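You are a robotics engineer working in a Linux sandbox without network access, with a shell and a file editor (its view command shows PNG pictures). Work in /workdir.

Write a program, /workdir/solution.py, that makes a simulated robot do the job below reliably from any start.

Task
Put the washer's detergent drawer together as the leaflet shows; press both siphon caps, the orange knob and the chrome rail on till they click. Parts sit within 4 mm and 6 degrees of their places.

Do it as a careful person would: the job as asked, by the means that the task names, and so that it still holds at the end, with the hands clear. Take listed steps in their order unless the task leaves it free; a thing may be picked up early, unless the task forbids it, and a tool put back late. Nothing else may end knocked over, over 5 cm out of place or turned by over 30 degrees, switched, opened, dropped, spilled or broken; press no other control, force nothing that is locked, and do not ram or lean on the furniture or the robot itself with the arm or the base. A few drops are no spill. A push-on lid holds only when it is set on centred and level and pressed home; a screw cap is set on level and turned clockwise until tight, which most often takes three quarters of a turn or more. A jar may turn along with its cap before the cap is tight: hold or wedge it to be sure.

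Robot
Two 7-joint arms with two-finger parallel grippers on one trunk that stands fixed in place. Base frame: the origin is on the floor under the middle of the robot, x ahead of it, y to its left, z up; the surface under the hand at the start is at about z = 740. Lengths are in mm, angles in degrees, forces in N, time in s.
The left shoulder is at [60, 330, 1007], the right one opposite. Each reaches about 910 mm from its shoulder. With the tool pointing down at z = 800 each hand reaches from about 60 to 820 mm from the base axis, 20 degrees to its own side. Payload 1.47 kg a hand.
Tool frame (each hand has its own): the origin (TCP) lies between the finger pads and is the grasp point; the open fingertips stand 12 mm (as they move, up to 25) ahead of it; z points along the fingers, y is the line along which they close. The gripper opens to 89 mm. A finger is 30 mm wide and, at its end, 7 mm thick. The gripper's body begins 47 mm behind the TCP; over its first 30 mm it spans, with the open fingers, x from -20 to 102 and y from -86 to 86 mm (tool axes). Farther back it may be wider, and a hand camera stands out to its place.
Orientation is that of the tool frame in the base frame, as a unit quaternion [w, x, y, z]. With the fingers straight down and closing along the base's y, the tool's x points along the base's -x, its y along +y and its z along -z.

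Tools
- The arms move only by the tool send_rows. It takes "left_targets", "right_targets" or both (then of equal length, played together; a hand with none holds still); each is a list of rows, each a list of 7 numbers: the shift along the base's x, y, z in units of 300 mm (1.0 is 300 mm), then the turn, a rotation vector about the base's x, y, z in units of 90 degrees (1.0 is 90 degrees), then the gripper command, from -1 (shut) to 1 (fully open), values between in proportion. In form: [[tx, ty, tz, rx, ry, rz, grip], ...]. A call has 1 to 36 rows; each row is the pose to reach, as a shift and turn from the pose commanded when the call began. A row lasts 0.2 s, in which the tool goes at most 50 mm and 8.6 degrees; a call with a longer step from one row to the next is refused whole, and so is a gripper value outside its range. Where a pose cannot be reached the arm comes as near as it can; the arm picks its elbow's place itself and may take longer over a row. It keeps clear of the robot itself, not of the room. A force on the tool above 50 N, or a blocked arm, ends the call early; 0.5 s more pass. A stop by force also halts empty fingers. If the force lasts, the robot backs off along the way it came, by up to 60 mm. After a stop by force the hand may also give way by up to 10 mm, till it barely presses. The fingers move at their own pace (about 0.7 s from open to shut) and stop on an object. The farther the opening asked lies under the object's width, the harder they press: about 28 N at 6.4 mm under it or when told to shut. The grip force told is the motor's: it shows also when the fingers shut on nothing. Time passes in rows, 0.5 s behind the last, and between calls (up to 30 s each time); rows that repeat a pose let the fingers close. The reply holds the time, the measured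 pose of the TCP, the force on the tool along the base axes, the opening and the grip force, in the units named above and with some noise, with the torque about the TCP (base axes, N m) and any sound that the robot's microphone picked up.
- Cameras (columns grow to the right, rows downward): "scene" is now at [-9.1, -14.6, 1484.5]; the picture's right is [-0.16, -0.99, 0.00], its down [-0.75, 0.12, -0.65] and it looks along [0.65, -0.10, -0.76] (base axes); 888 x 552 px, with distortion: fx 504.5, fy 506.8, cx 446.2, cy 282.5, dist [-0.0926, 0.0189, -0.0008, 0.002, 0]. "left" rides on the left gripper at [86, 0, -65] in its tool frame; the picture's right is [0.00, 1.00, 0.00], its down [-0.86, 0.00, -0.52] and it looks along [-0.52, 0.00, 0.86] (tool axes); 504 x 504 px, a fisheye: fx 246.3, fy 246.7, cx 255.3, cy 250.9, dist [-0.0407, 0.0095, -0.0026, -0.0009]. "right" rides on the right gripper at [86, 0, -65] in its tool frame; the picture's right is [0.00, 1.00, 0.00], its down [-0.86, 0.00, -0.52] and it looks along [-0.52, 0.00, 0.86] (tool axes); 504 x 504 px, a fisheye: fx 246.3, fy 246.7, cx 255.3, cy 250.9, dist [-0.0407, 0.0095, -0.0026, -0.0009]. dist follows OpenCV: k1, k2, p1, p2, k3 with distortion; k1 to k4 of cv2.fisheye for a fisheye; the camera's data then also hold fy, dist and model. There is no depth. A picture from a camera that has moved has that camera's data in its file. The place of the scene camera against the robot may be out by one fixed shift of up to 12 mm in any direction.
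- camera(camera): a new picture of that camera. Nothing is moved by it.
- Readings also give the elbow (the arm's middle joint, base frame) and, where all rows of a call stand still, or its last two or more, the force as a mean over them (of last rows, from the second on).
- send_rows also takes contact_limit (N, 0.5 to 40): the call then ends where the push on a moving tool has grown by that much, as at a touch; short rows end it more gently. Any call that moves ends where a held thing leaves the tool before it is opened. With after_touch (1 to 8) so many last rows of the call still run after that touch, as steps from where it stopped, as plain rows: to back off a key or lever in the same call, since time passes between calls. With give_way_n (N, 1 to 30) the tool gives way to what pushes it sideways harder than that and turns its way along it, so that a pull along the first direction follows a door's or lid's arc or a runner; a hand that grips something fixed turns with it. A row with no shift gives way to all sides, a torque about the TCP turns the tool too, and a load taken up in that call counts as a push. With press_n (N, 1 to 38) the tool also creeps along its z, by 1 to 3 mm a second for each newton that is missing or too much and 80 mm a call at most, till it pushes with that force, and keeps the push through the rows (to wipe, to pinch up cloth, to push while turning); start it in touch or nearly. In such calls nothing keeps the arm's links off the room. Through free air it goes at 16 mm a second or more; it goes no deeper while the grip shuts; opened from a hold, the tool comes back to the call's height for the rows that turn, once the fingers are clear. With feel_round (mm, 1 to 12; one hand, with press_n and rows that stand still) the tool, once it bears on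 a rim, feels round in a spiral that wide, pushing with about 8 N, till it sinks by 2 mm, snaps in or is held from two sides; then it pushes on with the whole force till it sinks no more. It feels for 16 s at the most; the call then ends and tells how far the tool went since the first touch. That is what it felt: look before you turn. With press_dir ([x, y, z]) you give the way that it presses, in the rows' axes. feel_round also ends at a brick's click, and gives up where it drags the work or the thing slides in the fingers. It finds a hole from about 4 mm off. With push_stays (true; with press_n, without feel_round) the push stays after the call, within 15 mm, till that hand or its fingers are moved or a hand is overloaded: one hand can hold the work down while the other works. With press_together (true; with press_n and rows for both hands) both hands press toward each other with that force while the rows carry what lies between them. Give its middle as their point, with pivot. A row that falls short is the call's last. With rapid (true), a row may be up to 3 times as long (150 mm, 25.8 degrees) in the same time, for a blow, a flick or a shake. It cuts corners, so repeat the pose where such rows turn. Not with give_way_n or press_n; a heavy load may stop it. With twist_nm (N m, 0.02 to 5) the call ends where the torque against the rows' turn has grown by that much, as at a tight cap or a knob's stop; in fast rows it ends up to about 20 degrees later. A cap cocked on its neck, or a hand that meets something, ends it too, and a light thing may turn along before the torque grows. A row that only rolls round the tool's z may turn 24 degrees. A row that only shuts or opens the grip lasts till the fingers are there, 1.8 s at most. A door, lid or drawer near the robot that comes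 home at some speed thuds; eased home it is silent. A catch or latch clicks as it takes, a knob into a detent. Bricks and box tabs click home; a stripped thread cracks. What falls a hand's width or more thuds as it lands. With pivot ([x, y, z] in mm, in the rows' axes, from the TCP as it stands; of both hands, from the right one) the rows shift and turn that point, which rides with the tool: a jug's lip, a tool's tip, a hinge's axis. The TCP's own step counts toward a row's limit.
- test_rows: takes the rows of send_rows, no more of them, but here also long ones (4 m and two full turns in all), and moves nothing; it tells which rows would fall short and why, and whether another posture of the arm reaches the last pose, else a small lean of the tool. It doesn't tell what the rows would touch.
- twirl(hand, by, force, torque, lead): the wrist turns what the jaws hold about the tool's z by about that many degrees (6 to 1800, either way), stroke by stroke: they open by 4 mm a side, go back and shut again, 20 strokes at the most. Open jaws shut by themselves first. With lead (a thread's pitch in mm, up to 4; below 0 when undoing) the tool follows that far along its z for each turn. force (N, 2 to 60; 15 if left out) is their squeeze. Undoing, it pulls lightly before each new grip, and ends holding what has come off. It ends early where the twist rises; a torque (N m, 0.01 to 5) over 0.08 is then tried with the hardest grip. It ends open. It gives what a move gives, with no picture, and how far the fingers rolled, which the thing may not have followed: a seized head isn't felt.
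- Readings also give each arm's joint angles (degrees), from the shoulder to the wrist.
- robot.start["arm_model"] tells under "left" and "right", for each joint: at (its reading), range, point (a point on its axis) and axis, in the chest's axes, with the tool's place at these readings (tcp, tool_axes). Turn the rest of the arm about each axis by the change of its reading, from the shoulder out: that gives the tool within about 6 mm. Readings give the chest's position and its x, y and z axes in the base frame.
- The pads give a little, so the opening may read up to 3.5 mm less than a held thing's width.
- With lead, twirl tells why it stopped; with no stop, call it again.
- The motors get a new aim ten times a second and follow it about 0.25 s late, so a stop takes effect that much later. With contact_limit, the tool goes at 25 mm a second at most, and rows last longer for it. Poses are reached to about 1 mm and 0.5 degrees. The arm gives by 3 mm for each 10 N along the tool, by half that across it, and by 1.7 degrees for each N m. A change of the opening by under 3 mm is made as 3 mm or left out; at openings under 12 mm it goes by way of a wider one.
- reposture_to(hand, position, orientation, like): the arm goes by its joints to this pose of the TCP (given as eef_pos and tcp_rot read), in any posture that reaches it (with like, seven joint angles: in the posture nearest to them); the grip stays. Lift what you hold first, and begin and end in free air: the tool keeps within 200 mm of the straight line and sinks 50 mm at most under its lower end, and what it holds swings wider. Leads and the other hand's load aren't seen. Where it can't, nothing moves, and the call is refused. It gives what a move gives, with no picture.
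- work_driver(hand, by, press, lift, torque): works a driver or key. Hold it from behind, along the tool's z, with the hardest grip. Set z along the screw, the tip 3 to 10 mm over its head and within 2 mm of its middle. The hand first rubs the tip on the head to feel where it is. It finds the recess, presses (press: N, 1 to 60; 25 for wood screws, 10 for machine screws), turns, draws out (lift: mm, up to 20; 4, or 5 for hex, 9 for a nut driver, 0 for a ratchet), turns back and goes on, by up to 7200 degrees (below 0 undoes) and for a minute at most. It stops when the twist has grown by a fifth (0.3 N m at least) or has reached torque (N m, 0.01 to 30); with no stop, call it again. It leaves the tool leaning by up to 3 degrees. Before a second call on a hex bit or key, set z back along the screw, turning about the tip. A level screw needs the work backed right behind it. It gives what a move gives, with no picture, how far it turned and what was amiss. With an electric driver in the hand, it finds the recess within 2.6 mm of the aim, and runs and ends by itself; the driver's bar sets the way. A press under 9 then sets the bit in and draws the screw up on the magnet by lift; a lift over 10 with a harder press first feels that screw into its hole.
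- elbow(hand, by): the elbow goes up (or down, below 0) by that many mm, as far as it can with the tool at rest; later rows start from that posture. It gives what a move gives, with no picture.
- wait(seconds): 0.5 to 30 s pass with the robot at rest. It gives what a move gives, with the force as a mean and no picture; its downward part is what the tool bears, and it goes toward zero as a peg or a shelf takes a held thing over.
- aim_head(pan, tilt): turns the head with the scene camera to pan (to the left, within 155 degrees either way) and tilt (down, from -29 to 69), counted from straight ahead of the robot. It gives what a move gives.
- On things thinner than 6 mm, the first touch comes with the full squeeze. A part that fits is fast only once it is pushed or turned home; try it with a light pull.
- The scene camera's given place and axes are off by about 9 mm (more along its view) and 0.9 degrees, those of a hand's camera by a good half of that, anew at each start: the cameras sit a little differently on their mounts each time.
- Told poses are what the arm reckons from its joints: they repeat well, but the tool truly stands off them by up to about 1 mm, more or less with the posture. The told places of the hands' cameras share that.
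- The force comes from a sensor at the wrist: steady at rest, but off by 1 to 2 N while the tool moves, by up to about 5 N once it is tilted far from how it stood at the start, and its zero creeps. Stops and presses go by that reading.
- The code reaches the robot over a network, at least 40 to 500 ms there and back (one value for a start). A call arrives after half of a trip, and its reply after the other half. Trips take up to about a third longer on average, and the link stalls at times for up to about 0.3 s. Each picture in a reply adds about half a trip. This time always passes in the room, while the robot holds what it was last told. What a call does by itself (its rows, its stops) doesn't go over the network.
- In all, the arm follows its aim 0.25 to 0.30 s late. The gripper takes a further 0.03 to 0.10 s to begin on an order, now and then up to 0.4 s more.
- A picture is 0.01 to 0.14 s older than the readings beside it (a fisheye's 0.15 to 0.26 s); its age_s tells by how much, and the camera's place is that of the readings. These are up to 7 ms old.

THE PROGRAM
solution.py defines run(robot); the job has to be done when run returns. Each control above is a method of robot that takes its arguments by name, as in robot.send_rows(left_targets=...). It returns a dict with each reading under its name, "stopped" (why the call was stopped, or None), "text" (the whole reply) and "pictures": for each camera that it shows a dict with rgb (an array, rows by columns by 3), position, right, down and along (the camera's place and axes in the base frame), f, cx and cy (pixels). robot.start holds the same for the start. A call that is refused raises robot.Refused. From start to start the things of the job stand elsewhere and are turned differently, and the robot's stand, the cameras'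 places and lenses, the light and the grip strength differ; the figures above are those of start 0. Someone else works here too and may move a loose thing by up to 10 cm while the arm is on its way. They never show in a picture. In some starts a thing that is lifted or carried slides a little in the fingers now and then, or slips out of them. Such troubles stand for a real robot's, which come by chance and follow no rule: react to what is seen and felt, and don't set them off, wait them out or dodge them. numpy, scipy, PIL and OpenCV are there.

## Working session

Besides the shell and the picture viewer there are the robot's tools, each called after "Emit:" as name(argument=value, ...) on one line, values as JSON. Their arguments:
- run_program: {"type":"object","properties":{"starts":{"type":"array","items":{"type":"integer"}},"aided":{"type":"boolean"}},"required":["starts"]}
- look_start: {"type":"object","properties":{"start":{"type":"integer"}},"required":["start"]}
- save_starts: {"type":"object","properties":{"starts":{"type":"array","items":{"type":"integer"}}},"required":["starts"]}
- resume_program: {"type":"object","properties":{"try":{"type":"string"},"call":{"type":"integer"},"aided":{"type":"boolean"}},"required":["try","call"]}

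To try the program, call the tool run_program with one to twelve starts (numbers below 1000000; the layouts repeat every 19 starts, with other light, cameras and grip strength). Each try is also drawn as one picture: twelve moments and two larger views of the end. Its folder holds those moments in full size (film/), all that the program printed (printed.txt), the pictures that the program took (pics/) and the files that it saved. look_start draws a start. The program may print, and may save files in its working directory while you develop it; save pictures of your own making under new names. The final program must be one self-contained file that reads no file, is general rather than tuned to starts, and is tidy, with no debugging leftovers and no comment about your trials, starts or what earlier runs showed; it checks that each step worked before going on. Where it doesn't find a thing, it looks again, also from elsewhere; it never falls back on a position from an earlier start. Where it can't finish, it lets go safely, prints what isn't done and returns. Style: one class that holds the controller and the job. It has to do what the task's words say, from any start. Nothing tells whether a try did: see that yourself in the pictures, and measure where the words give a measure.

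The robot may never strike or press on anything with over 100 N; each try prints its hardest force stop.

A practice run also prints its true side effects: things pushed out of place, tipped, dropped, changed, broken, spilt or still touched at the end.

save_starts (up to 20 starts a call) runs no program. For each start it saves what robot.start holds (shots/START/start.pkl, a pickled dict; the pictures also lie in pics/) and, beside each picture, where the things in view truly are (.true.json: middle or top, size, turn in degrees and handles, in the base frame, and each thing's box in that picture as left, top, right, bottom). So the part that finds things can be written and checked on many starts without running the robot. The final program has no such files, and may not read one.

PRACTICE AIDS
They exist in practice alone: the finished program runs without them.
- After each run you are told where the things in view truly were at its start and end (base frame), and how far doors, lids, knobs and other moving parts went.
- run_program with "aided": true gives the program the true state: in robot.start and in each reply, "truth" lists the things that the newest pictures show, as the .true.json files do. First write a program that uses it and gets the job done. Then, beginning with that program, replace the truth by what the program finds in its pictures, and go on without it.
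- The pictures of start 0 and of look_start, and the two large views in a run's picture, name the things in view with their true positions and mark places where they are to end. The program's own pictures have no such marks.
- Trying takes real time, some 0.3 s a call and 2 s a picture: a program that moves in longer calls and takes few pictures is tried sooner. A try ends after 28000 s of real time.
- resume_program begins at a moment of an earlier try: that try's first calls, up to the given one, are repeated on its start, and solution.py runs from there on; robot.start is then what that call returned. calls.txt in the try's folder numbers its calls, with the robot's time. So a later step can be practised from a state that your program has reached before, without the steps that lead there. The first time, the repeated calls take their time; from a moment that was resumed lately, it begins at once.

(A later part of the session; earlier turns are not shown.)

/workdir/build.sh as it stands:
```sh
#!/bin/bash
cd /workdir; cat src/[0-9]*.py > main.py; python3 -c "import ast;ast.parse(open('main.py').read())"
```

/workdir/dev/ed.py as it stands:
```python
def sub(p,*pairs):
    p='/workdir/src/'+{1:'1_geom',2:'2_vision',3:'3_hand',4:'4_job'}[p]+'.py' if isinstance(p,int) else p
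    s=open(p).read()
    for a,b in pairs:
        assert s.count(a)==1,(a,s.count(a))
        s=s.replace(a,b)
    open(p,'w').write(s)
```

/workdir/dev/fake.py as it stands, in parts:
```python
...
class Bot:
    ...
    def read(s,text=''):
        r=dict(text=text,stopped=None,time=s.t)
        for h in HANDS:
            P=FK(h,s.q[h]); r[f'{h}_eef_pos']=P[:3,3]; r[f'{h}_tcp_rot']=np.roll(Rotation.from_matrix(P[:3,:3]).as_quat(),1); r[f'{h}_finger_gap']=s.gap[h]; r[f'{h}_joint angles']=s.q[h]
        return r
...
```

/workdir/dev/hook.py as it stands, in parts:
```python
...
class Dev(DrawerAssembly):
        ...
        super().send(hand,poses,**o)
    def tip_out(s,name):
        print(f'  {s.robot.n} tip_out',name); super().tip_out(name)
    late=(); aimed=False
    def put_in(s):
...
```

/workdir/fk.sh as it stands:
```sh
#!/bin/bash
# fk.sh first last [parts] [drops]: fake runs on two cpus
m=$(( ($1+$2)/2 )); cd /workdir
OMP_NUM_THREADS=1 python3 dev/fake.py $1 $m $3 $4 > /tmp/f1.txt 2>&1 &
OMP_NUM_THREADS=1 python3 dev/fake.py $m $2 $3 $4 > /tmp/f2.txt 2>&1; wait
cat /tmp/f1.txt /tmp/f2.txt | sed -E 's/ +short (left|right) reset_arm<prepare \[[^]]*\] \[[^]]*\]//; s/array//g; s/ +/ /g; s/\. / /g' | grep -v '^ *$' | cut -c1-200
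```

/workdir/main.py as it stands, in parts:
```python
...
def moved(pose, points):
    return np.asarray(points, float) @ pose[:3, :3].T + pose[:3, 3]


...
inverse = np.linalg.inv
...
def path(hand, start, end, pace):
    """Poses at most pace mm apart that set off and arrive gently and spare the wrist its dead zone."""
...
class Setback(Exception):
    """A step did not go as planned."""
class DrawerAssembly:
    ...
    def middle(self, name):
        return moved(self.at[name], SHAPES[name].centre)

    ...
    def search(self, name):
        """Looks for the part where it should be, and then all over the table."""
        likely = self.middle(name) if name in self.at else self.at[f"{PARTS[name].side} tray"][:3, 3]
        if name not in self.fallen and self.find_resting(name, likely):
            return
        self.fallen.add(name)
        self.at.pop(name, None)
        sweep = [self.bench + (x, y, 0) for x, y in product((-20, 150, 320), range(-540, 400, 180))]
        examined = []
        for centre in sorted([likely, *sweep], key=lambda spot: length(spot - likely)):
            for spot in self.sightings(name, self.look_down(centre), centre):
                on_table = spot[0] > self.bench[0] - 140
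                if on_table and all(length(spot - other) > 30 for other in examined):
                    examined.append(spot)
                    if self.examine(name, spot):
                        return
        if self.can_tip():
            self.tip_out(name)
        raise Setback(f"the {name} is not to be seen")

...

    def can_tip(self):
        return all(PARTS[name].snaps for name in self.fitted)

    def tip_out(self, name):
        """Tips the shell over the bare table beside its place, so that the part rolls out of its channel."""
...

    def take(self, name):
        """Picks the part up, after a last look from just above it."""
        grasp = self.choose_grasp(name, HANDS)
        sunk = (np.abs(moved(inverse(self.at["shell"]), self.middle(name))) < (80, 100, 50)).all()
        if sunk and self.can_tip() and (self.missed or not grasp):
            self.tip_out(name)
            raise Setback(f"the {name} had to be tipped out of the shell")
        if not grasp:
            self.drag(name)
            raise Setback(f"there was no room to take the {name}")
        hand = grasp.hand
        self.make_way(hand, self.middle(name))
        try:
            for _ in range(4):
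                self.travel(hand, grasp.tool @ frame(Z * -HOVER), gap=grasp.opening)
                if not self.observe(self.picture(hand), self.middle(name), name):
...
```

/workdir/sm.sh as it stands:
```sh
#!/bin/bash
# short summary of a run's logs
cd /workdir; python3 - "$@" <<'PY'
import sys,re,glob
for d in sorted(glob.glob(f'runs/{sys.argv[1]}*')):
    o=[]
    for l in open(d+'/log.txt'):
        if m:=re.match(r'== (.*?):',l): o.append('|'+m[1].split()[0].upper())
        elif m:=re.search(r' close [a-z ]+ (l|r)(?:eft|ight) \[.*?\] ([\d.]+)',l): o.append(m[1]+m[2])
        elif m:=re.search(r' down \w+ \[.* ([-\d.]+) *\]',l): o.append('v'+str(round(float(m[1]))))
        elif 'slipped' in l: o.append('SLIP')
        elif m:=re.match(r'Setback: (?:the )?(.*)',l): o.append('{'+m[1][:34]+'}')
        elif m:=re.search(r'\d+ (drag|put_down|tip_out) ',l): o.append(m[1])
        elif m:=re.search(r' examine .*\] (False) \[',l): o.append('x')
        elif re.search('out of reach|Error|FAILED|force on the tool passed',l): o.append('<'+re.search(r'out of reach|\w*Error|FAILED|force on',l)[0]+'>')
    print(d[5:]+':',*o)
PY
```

```bash
cd /workdir && ./sm.sh 030; grep -n -E "Setback|force|blocked|drop|tip_out|==|large|True|close|grasp" runs/030_start6/log.txt | cut -c1-220 | head -90
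```

```text
030_start4: |BLUE l19 r26 SLIP tip_out {blue cap had to be tipped out of t} r19 l26 v2 |PINK l19 r26 SLIP x l19 r26 v2 |GATE l12 SLIP r53 l12 v2
030_start5: |BLUE l19 r26 SLIP l26 v1 |PINK l19 r26 SLIP l26 v1 |GATE l12 SLIP tip_out {gate is not to be seen.} tip_out {gate is not to be seen.} tip_out {gate is not to be seen.} tip_out {gate is not to be seen.} tip_out {gate is not to be seen.} <FAILED>
030_start6: |BLUE l19 r26 SLIP x r19 l26 v1 |PINK l19 SLIP l19 r26 SLIP tip_out <force on> {stopped in row 5 (right hand): the} tip_out <force on> {stopped in row 5 (right hand): the} tip_out <force on> {stopped in row 5 (right hand): the} r19 l26 v2 |GATE l12 SLIP tip_out <force on> {stopped in row 5 (right hand): the} tip_out {stopped in row 5 (right hand): the} tip_out {stopped in row 5 (right hand): the} tip_out <force on> {stopped in row 5 (right hand): the} tip_out <force on> {stopped in row 5 (right hand): the} <FAILED>
030_start7: |BLUE l19 r26 SLIP x l26 v2 |PINK l19 r26 SLIP x tip_out {pink cap had to be tipped out of t} r19 SLIP r19 l26 v3 |GATE l12 SLIP l53 r12 v2
1:  6 large shell 0.95 [550.9  -5.3 740. ] 83
2:  6 large left tray 0.68 [581.2 244.4 740. ] 90
3:  6 large right tray 0.71 [ 610.  -272.2  740. ] 7
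4:  8 large shell 0.92 [562.5 -15.7 740. ] 82
6:  18 touch 4 True 29.7 [ 0.  -0.6 -2.5]
7:  22 large shell 0.91 [310.6   1.5 740. ] 0
8:  25 touch 3 True 50.4 [-0.1 -0.3  0.3]
11:== blue cap: call 44 t=96.6 real=93 cpu=9
13:  46 grasp blue cap left hand over 150 [510.8 217.6 774.4 -52.9  -9.6  -7.2] 19 29 cpu 0.2
15:  52 close blue cap left [512.7 215.9 776.1 -55.3  -0.    0. ] 19 18.5
19:  64 close blue cap right [543.5 -43.4 886.5 -27.1  43.2   6.5] 26 26.0
21:  forced drop, left 0 [359.6  23.1 896.1]
22:Setback: the blue cap slipped out of the fingers.
23:  75 large shell 0.9 [310.    1.9 740.4] 0
25:  99 examine blue cap [421.6   9.5 770.4] True [0.91, 0.92, 0.93, 0.91, 0.42, 0.35, 0.37, 0.95] [420.7   8.9 752.4] x[ 0.1  0.1 -1. ] z[ 1.  -0.1  0.1]
26:  99 grasp blue cap right hand over 202 [412.8   9.4 766.9  -3.5   0.   -0. ] 19 37 cpu 0.3
28:  108 close blue cap right [408.2   9.7 766.7  -3.1   0.   -0. ] 19 17.9
32:  120 close blue cap left [543.6   5.8 887.9  66.8 -44.4   6.5] 26 25.5
35:  133 down True [ 0.2 -0.3  1.2]
37:  140 touch 4 True 67.0 [ 0.6 -0.1  0.2]
39:  141 touch 38 True 66.1 [ 0.  -0.1  1.9]
40:== pink cap: call 142 t=288.9 real=313 cpu=17
42:  145 grasp pink cap left hand over 126 [587.9 251.  773.8  13.6   0.    0. ] 19 37 cpu 0.2
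44:  151 close pink cap left [588.4 250.7 773.9  13.6  -0.   -0. ] 19 17.9
47:Setback: the pink cap slipped out of the fingers.
48:  160 large shell 0.88 [310.3   0.3 740.4] 0
49:  173 examine pink cap [577.8  98.2 770.4] True [0.97, 0.4, 0.98, 0.47, 0.38, 0.97, 0.43, 0.97] [577.5 102.8 759.7] x[-0.   0.3 -1. ] z[-0.3 -0.9 -0.3]
50:  173 grasp pink cap left hand over 155 [ 581.5  115.6  779.7 -107.1    0.     0. ] 19 37 cpu 0.3
52:  181 close pink cap left [ 581.7  115.9  779.4 -107.5    0.     0. ] 19 17.1
56:  193 close pink cap right [543.7 -45.5 885.4  10.1  51.9   7. ] 26 25.5
57:  forced drop, left 0 [259.8  41.2 896.6]
58:Setback: the pink cap slipped out of the fingers.
59:  204 large shell 0.87 [310.7   0.5 740.4] 0
60:  219 examine pink cap [312.9  21.3 770.4] True [0.78, 0.77, 0.78, 0.76, 0.18, 0.22, 0.77, 0.77] [309.2  24.4 756.8] x[-0.  -0.1 -1. ] z[ 0.4 -0.9  0.1]
61:  219 tip_out pink cap
62:  [233 t=485.3] the right upper arm leant on something, up to 54 N | hardest press of base, trunk or arm so far: 53 N | stopped in row 5 (right hand): the force on the tool passed its limit at 61 N (the readings are 
66:  237 touch 4 True 32.0 [-0.3 -0.5 -2.7]
68:Setback: stopped in row 5 (right hand): the force on the tool passed its limit at 61 N (the readings are from after the stop); the commanded pose is now the measured one.
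74:  244 large shell 0.95 [317.    0.6 740.4] 0
86:  261 examine pink cap [318.4  27.4 770.4] True [0.75, 0.74, 0.74, 0.43, 0.24, 0.74, 0.2, 0.74] [315.7  24.3 757. ] x[ 0. -0. -1.] z[ 0.4 -0.9  0. ]
87:  261 tip_out pink cap
101:  [275 t=583.4] the right upper arm leant on something, up to 61 N | hardest press of base, trunk or arm so far: 60 N | stopped in row 5 (right hand): the force on the tool passed its limit at 67 N (the readings are 
105:  279 touch 4 True 41.4 [ 0.1 -0.2 -3.2]
107:Setback: stopped in row 5 (right hand): the force on the tool passed its limit at 67 N (the readings are from after the stop); the commanded pose is now the measured one.
113:  286 large shell 0.95 [323.7   0.8 740.4] 0
129:  311 examine pink cap [335.6  22.  770.4] True [0.65, 0.39, 0.36, 0.67, 0.67, 0.38, 0.66, 0.64] [334.2  24.3 757.1] x[-0.1 -0.  -1. ] z[-0.1 -1.   0. ]
130:  311 tip_out pink cap
144:  [325 t=692.7] the right upper arm leant on something, up to 63 N | heard: thud | hardest press of base, trunk or arm so far: 62 N | stopped in row 5 (right hand): the force on the tool passed its limit at 70 N (the
148:  329 touch 4 True 37.2 [-0.3 -0.4 -1.9]
150:Setback: stopped in row 5 (right hand): the force on the tool passed its limit at 70 N (the readings are from after the stop); the commanded pose is now the measured one.
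156:  336 large shell 0.95 [332.3   1.5 740.4] 0
167:  354 examine pink cap [ 616.9 -244.7  770.4] True [0.28, 0.4, 0.79, 0.3, 0.34, 0.8, 0.27, 0.82] [ 620.2 -246.9  766.5] x[ 0.3 -0.3 -0.9] z[-0.9  0.1 -0.4]
168:  354 grasp pink cap right hand over 129 [ 633.1 -248.1  787.9   -5.3    0.    -0. ] 19 37 cpu 0.1
175:  360 close pink cap right [ 633.8 -248.2  787.9   -5.1    0.    -0. ] 19 17.6
187:  372 close pink cap left [536.1   9.9 913.9   8.1 -59.1  -7.3] 26 25.5
197:  384 down True [ 1.5 -0.7  2.1]
204:  391 touch 4 True 67.2 [ 1.4  0.  -0.6]
206:  392 touch 38 True 65.9 [1.1 0.4 0.6]
208:== gate: call 393 t=822.4 real=949 cpu=46
213:  397 grasp gate left put in -53 [661.2 171.9 813.7 -90.4  -0.   -0.2] 12 30 cpu 0.2
219:  402 close gate left [660.9 172.3 813.7 -89.4   0.   -0. ] 12 12.0
224:  forced drop, left 0 [282.4  54.1 905.4]
226:Setback: the gate slipped out of the fingers.
231:  412 large shell 0.95 [332.5   1.4 740.4] -1
257:  456 tip_out gate
270:  [469 t=960.8] the right upper arm leant on something, up to 53 N | hardest press of base, trunk or arm so far: 62 N | stopped in row 5 (right hand): the force on the tool passed its limit at 61 N (the readings are 
274:  473 touch 4 True 31.5 [-0.3 -0.6 -1.8]
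276:Setback: stopped in row 5 (right hand): the force on the tool passed its limit at 61 N (the readings are from after the stop); the commanded pose is now the measured one.
282:  480 large shell 0.95 [338.6   1.  740.4] 0
310:  526 tip_out gate
323:  [539 t=1086.7] the right upper arm leant on something, up to 40 N | hardest press of base, trunk or arm so far: 62 N | stopped in row 5 (right hand): the arm was blocked; the commanded pose is now the measured one
327:  543 touch 4 True 31.3 [ 0.4 -0.1 -3.2]
329:Setback: stopped in row 5 (right hand): the arm was blocked; the commanded pose is now the measured one.
335:  550 large shell 0.94 [341.8   2.3 740.4] 0
363:  596 tip_out gate
376:  [609 t=1213.4] the right upper arm leant on something, up to 45 N | hardest press of base, trunk or arm so far: 62 N | stopped in row 5 (right hand): the arm was blocked; the commanded pose is now the measured one
380:  613 touch 4 True 31.5 [-0.2 -0.4 -3.1]
382:Setback: stopped in row 5 (right hand): the arm was blocked; the commanded pose is now the measured one.
388:  620 large shell 0.95 [349.2   2.  740.4] 0
416:  666 tip_out gate
429:  [679 t=1341.0] the right upper arm leant on something, up to 63 N | hardest press of base, trunk or arm so far: 63 N | stopped in row 5 (right hand): the force on the tool passed its limit at 70 N (the readings are
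433:  683 touch 4 True 36.6 [ 0.  -0.3 -3. ]
435:Setback: stopped in row 5 (right hand): the force on the tool passed its limit at 70 N (the readings are from after the stop); the commanded pose is now the measured one.
441:  690 large shell 0.95 [356.7   2.7 740.4] 0
469:  736 tip_out gate
482:  [749 t=1467.0] the right upper arm leant on something, up to 65 N | hardest press of base, trunk or arm so far: 64 N | stopped in row 5 (right hand): the force on the tool passed its limit at 73 N (the readings are
486:  753 touch 4 True 29.7 [-0.1  0.  -3.3]
488:Setback: stopped in row 5 (right hand): the force on the tool passed its limit at 73 N (the readings are from after the stop); the commanded pose is now the measured one.
```

View /workdir/runs/030_start6/film.png

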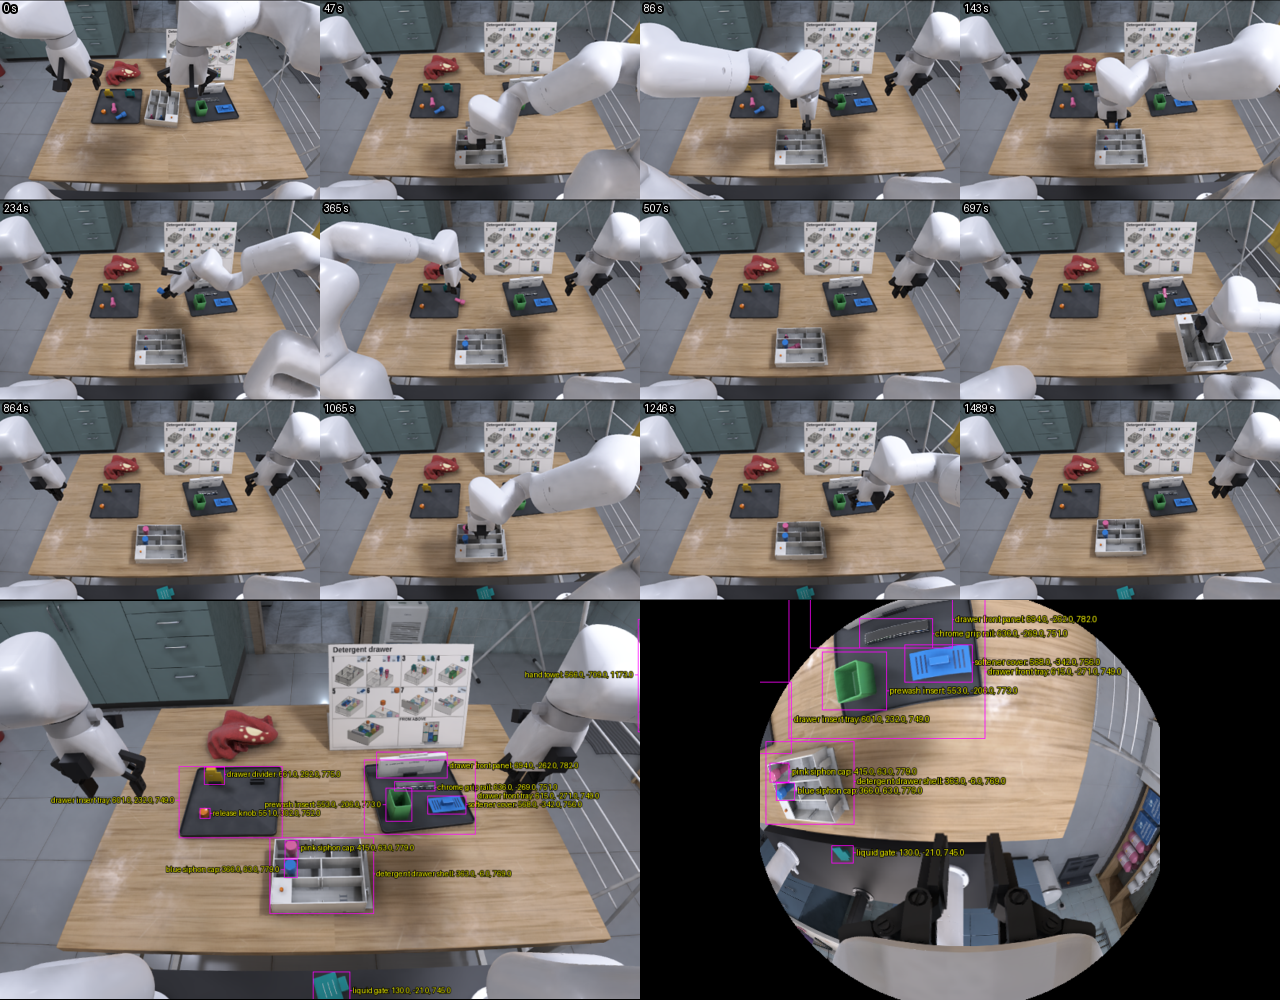

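```bash
cd /workdir && python3 - <<'E'
import glob,re
for f in sorted(glob.glob('runs/*/log.txt')):
    L=open(f).read().split('\n')
    for i,l in enumerate(L):
        if 'slipped' in l and not any('forced drop' in x for x in L[max(0,i-4):i]):
            c=[x for x in L[:i] if ' close ' in x]
            nx=[x for x in L[i:] if ('examine' in x and 'True' in x) or 'locate' in x]
            print(f[5:-8],'|',c[-1].strip()[:60] if c else '', '|', L[i-1].strip()[:70],'|',re.sub(r'True \[.*?\]','',nx[0].strip())[:90] if nx else '')
E
```

```text
021_start119 | 207 close insert right [ 663.5 -269.6  809.8  -94.8   -0.    | [209 t=380.5] stopped in row 5 (right hand): the held thing left the t | 226 examine insert [ 682.1 -254.7  758.2]  [ 679.5 -255.6  771.7] x[ 0.1  0.1 -1. ] z[0.4 
023_start8 | 627 close divider right [540.4   0.  764.6 -89.7   0.   -0.3 | [629 t=1200.7] stopped in row 7 (right hand): the held thing left the  | 647 examine divider [519.5   6.2 769.8]  [517.2   9.2 744.3] x[-0.8  0.5 -0. ] z[0.5 0.8 0
023_start8 | 1297 close rail right [ 326.2 -310.2  769.2    0.2   -3.4    | [1299 t=2396.9] heard: thud | stopped in row 7 (right hand): the held  | 1314 examine rail [ 334.8 -335.1  759.2]  [ 327.  -333.8  746.9] x[0.6 0.8 0. ] z[ 0.1 -0.
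029_start7 | 109 close blue cap left [461.9  38.1 775.  -40.4   0.   -0.  | [111 t=242.2] heard: thud | stopped in row 5 (left hand): the held thi | 133 examine blue cap [479.3  89.  770.3]  [478.2  94.2 752.3] x[ 0.  -0.2 -1. ] z[ 0.7 -0.
030_start6 | 151 close pink cap left [588.4 250.7 773.9  13.6  -0.   -0.  | [155 t=314.6] stopped in row 16 (left hand): the held thing left the t | 173 examine pink cap [577.8  98.2 770.4]  [577.5 102.8 759.7] x[-0.   0.3 -1. ] z[-0.3 -0.
030_start7 | 232 close pink cap right [ 452.4 -369.2  772.8 -113.2   -7.9 | [233 t=513.6] stopped in row 5 (right hand): the held thing left the t | 251 examine pink cap [ 464.  -381.1  770.3]  [ 457.1 -377.7  753.4] x[ 0.5 -0.  -0.9] z[-0
```

```bash
cd /workdir && python3 - <<'E'
import sys,re; sys.path.insert(0,'dev')
from ed import sub
s=open('src/4_job.py').read()
open('dev/4_job_with_tip.py','w').write(s)
a=s.index("    def can_tip(self):"); b=s.index("    def take(self, name):")
s=s[:a]+s[b:]
open('src/4_job.py','w').write(s)
sub(4,("""        sunk = (np.abs(moved(inverse(self.at["shell"]), self.middle(name))) < (80, 100, 50)).all()
        if sunk and self.can_tip() and (self.missed or not grasp):
            self.tip_out(name)
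            raise Setback(f"the {name} had to be tipped out of the shell")
""",""),
("""        if self.can_tip():
            self.tip_out(name)
""",""))
sub('dev/hook.py',("""    def tip_out(s,name):
        print(f'  {s.robot.n} tip_out',name); super().tip_out(name)
""",""))
E
./build.sh; diff dev/solution_025.py main.py
```

```text
12c12
< from contextlib import suppress
---
> from contextlib import contextmanager, suppress
57a58,62
> def rough(pose):
>     """A key that is the same for nearly equal poses."""
>     return tuple((pose[:3] * [30, 30, 30, 1]).round().ravel())
> 
> 
556,557c561,562
< # How far the fingers may lean in a grasp, and how far toward their lower corner they then take the part.
< LEANS = ((0, 0), (12, 1.5), (-12, -1.5), (24, 3), (-24, -3))
---
> # How far the fingers may lean in a grasp, and how far toward one edge of their pads they then take the part.
> LEANS = ((0, 0), (12, 1.5), (-12, -1.5), (24, 3), (-24, -3), (0, 6), (0, -6))
934a940,943
>     def on_bench(self):
>         shell = self.at["shell"]
>         return length((shell[:3, 3] - self.bench)[:2]) < 30 and abs(bearing(shell[:3, 0])) < 10
> 
1134c1143,1144
<                 if all(length(spot - other) > 30 for other in examined):
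---
>                 on_table = spot[0] > self.bench[0] - 140
>                 if on_table and all(length(spot - other) > 30 for other in examined):
1182a1193,1207
>     @contextmanager
>     def shell_in_hand(self, hand, wall):
>         """Takes the shell by the wall under the fingers; afterward lowers it onto the table and lets go."""
>         self.move(hand, self.tips_at(wall + Z * 36), pace=20)
>         if self.touch(hand, Z * -36, 6, pace=4):
>             raise Setback("the fingers landed on the shell")
>         self.grip(hand, 0)
>         held = inverse(self.tool(hand)) @ self.at["shell"]
>         try:
>             yield self.tool(hand)
>         finally:
>             self.touch(hand, Z * -45, 4, pace=4)
>             self.set_shell(self.tool(hand) @ held)
>             self.grip(hand, 24)
> 
1188,1189c1213
<             shell = self.at["shell"]
<             if length((shell[:3, 3] - self.bench)[:2]) < 30 and abs(bearing(shell[:3, 0])) < 10:
---
>             if self.on_bench():
1192c1216
<             wall = min(END_WALLS, key=lambda wall: moved(shell, wall)[0]) if far else CROSS_WALL
---
>             wall = min(END_WALLS, key=lambda wall: moved(self.at["shell"], wall)[0]) if far else CROSS_WALL
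1195,1202c1219
<             self.move(hand, self.tips_at(wall + Z * 36), pace=20)
<             if self.touch(hand, Z * -36, 6, pace=4):
<                 raise Setback("the fingers landed on the shell")
<             self.grip(hand, 0)
<             tool = self.tool(hand)
<             held = inverse(tool) @ self.at["shell"]
<             goal = shifted(level(*self.bench) @ inverse(held), Z * 35)
<             try:
---
>             with self.shell_in_hand(hand, wall) as tool:
1205a1223
>                     goal = shifted(level(*self.bench) @ inverse(self.at["shell"]) @ tool, Z * 35)
1209,1212d1226
<             finally:
<                 self.touch(hand, Z * -45, 4, pace=4)
<                 self.set_shell(self.tool(hand) @ held)
<                 self.grip(hand, 24)
1259a1274,1281
>     def set_up(self):
>         """Brings the empty shell to the place of work, and learns the table's height and both hand cameras by it."""
>         self.bring_shell()
>         self.feel_table()
>         first = self.hand_near("shell")
>         for hand in (first, OTHER[first]):
>             self.calibrate(hand)
> 
1284,1286c1306,1314
<     def was_missed(self, tool):
<         return any(length((tool - missed)[:3, 3]) < 5 and length(spin_vector(tool @ inverse(missed))) < 10
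<                    for missed in self.missed)
---
>     def opening_for(self, name, grasp):
>         """An opening with which the fingers get to the grasp; None if there is none, or if it failed before."""
>         tool, around = grasp.tool, [other for other in self.at if other != name]
>         if self.room(tool, grasp.width, around) < 1.2 or any(
>                 length((tool - missed)[:3, 3]) < 5 and length(spin_vector(tool @ inverse(missed))) < 10
>                 for missed in self.missed):
>             return None
>         return next((gap for gap in (min(grasp.width + 18, OPEN), grasp.width + 10) if all(
>             self.room(tool @ frame(Z * -back), gap, self.at) > 1.2 for back in (0, 12, 30, 60))), None)
1290d1317
<         around = [other for other in self.at if other != name]
1295,1296c1322,1323
<             kind = (grasp.then, grasp.hand, *(grasp.held * [10, 10, 10, 1]).round().ravel())
<             if kind in dead_ends or self.was_missed(grasp.tool) or self.room(grasp.tool, grasp.width, around) < 1.2:
---
>             place, sequel = rough(grasp.tool), (grasp.then, grasp.hand, rough(grasp.held))
>             if place in dead_ends or sequel in dead_ends:
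1298,1303c1325,1328
<             opening = next((gap for gap in (min(grasp.width + 18, OPEN), grasp.width + 10) if all(
<                 self.room(grasp.tool @ frame(Z * -back), gap, self.at) > 1.2 for back in (0, 12, 30, 60))), None)
<             if opening:
<                 if follows[grasp.then](grasp.hand, name, grasp.held, grasp.width):
<                     return grasp._replace(opening=opening)
<                 dead_ends.add(kind)
---
>             opening = self.opening_for(name, grasp)
>             if opening and follows[grasp.then](grasp.hand, name, grasp.held, grasp.width):
>                 return grasp._replace(opening=opening)
>             dead_ends.add(sequel if opening else place)
1544a1570,1572
>         if not self.fitted and not self.on_bench():
>             self.put_down()
>             self.set_up()
1589,1595d1616
<     def prepare(self):
<         for step in (self.look_around, self.bring_shell, self.feel_table):
<             self.persist(step)
<         first = self.hand_near("shell")
<         for hand in (first, OTHER[first]):
<             self.persist(self.calibrate, hand)
< 
1608c1629,1630
<             self.prepare()
---
>             self.persist(self.look_around)
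>             self.persist(self.set_up)
```

```bash
cd /workdir && grep -l -E "leant|hardest press" runs/*/log.txt runs/*/printed.txt 2>/dev/null; echo ---; grep -h -o -E "the (left|right) [a-z ]+ (leant|touched|struck|hit)[^|]*" runs/*/log.txt runs/*/printed.txt | sort | uniq -c | sort -rn | head; echo; ls runs/*/log.txt | wc -l; grep -n "leant" runs/030_start6/log.txt | head -3 | cut -c1-600; sed -n 225,238p runs/030_start6/calls.txt
```

```text
runs/030_start6/log.txt
---
      2 the right upper arm leant on something, up to 63 N 
      1 the right upper arm leant on something, up to 9 N 
      1 the right upper arm leant on something, up to 65 N 
      1 the right upper arm leant on something, up to 61 N 
      1 the right upper arm leant on something, up to 6 N 
      1 the right upper arm leant on something, up to 54 N 
      1 the right upper arm leant on something, up to 53 N 
      1 the right upper arm leant on something, up to 45 N 
      1 the right upper arm leant on something, up to 40 N 

50
62:  [233 t=485.3] the right upper arm leant on something, up to 54 N | hardest press of base, trunk or arm so far: 53 N | stopped in row 5 (right hand): the force on the tool passed its limit at 61 N (the readings are 
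101:  [275 t=583.4] the right upper arm leant on something, up to 61 N | hardest press of base, trunk or arm so far: 60 N | stopped in row 5 (right hand): the force on the tool passed its limit at 67 N (the readings are 
144:  [325 t=692.7] the right upper arm leant on something, up to 63 N | heard: thud | hardest press of base, trunk or arm so far: 62 N | stopped in row 5 (right hand): the force on the tool passed its limit at 70 N (the
225 466.1 s send_rows
226 467.4 s send_rows
227 469.0 s send_rows
228 471.1 s send_rows
229 475.6 s send_rows
230 479.5 s send_rows
231 481.3 s send_rows
232 483.2 s send_rows
233 485.3 s send_rows
234 490.0 s send_rows
235 494.4 s send_rows
236 496.3 s send_rows
237 499.2 s send_rows
238 500.5 s send_rows
```

```bash
cd /workdir && python3 -m pyflakes main.py 2>&1 | head; awk 'length>120' main.py | wc -l; wc -l main.py; ./fk.sh 0 8 | head -40
```

```text
python3.13: No module named pyflakes
0
1639 main.py
0 bench 367 t=634 lifts 11 minJ6 10 margin 20 cpu 6
1 bench 322 t=680 lifts 12 minJ6 8 margin 15 cpu 8
 short right reset_arm<straighten<make_way<hand_for<look_down<examine<search<fetch [-38 -12 72 137 -21 20 55.] [497 -61 927 -0 -0 -31.]
 margin ('right', 'travel<watch<put_in', ([ 20., -50., 3., 166., 35., 57., 95.]), ([ 273., -142., 941., -90., 29., 0.]))
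2 bench 337 t=618 lifts 11 minJ6 8 margin 16 cpu 5
3 bench 347 t=625 lifts 11 minJ6 9 margin 18 cpu 6
4 bench 360 t=623 lifts 11 minJ6 10 margin 21 cpu 6
5 bench 409 t=681 lifts 12 minJ6 13 margin 33 cpu 7
6 bench 332 t=635 lifts 11 minJ6 9 margin 15 cpu 6 margin ('right', 'travel<watch<put_in', ([ 28., -51., -11., 166., 23., 56., 98.]), ([ 283., -169., 941., -90., 29., 0.]))
7 bench 317 t=684 lifts 12 minJ6 8 margin 16 cpu 7
```

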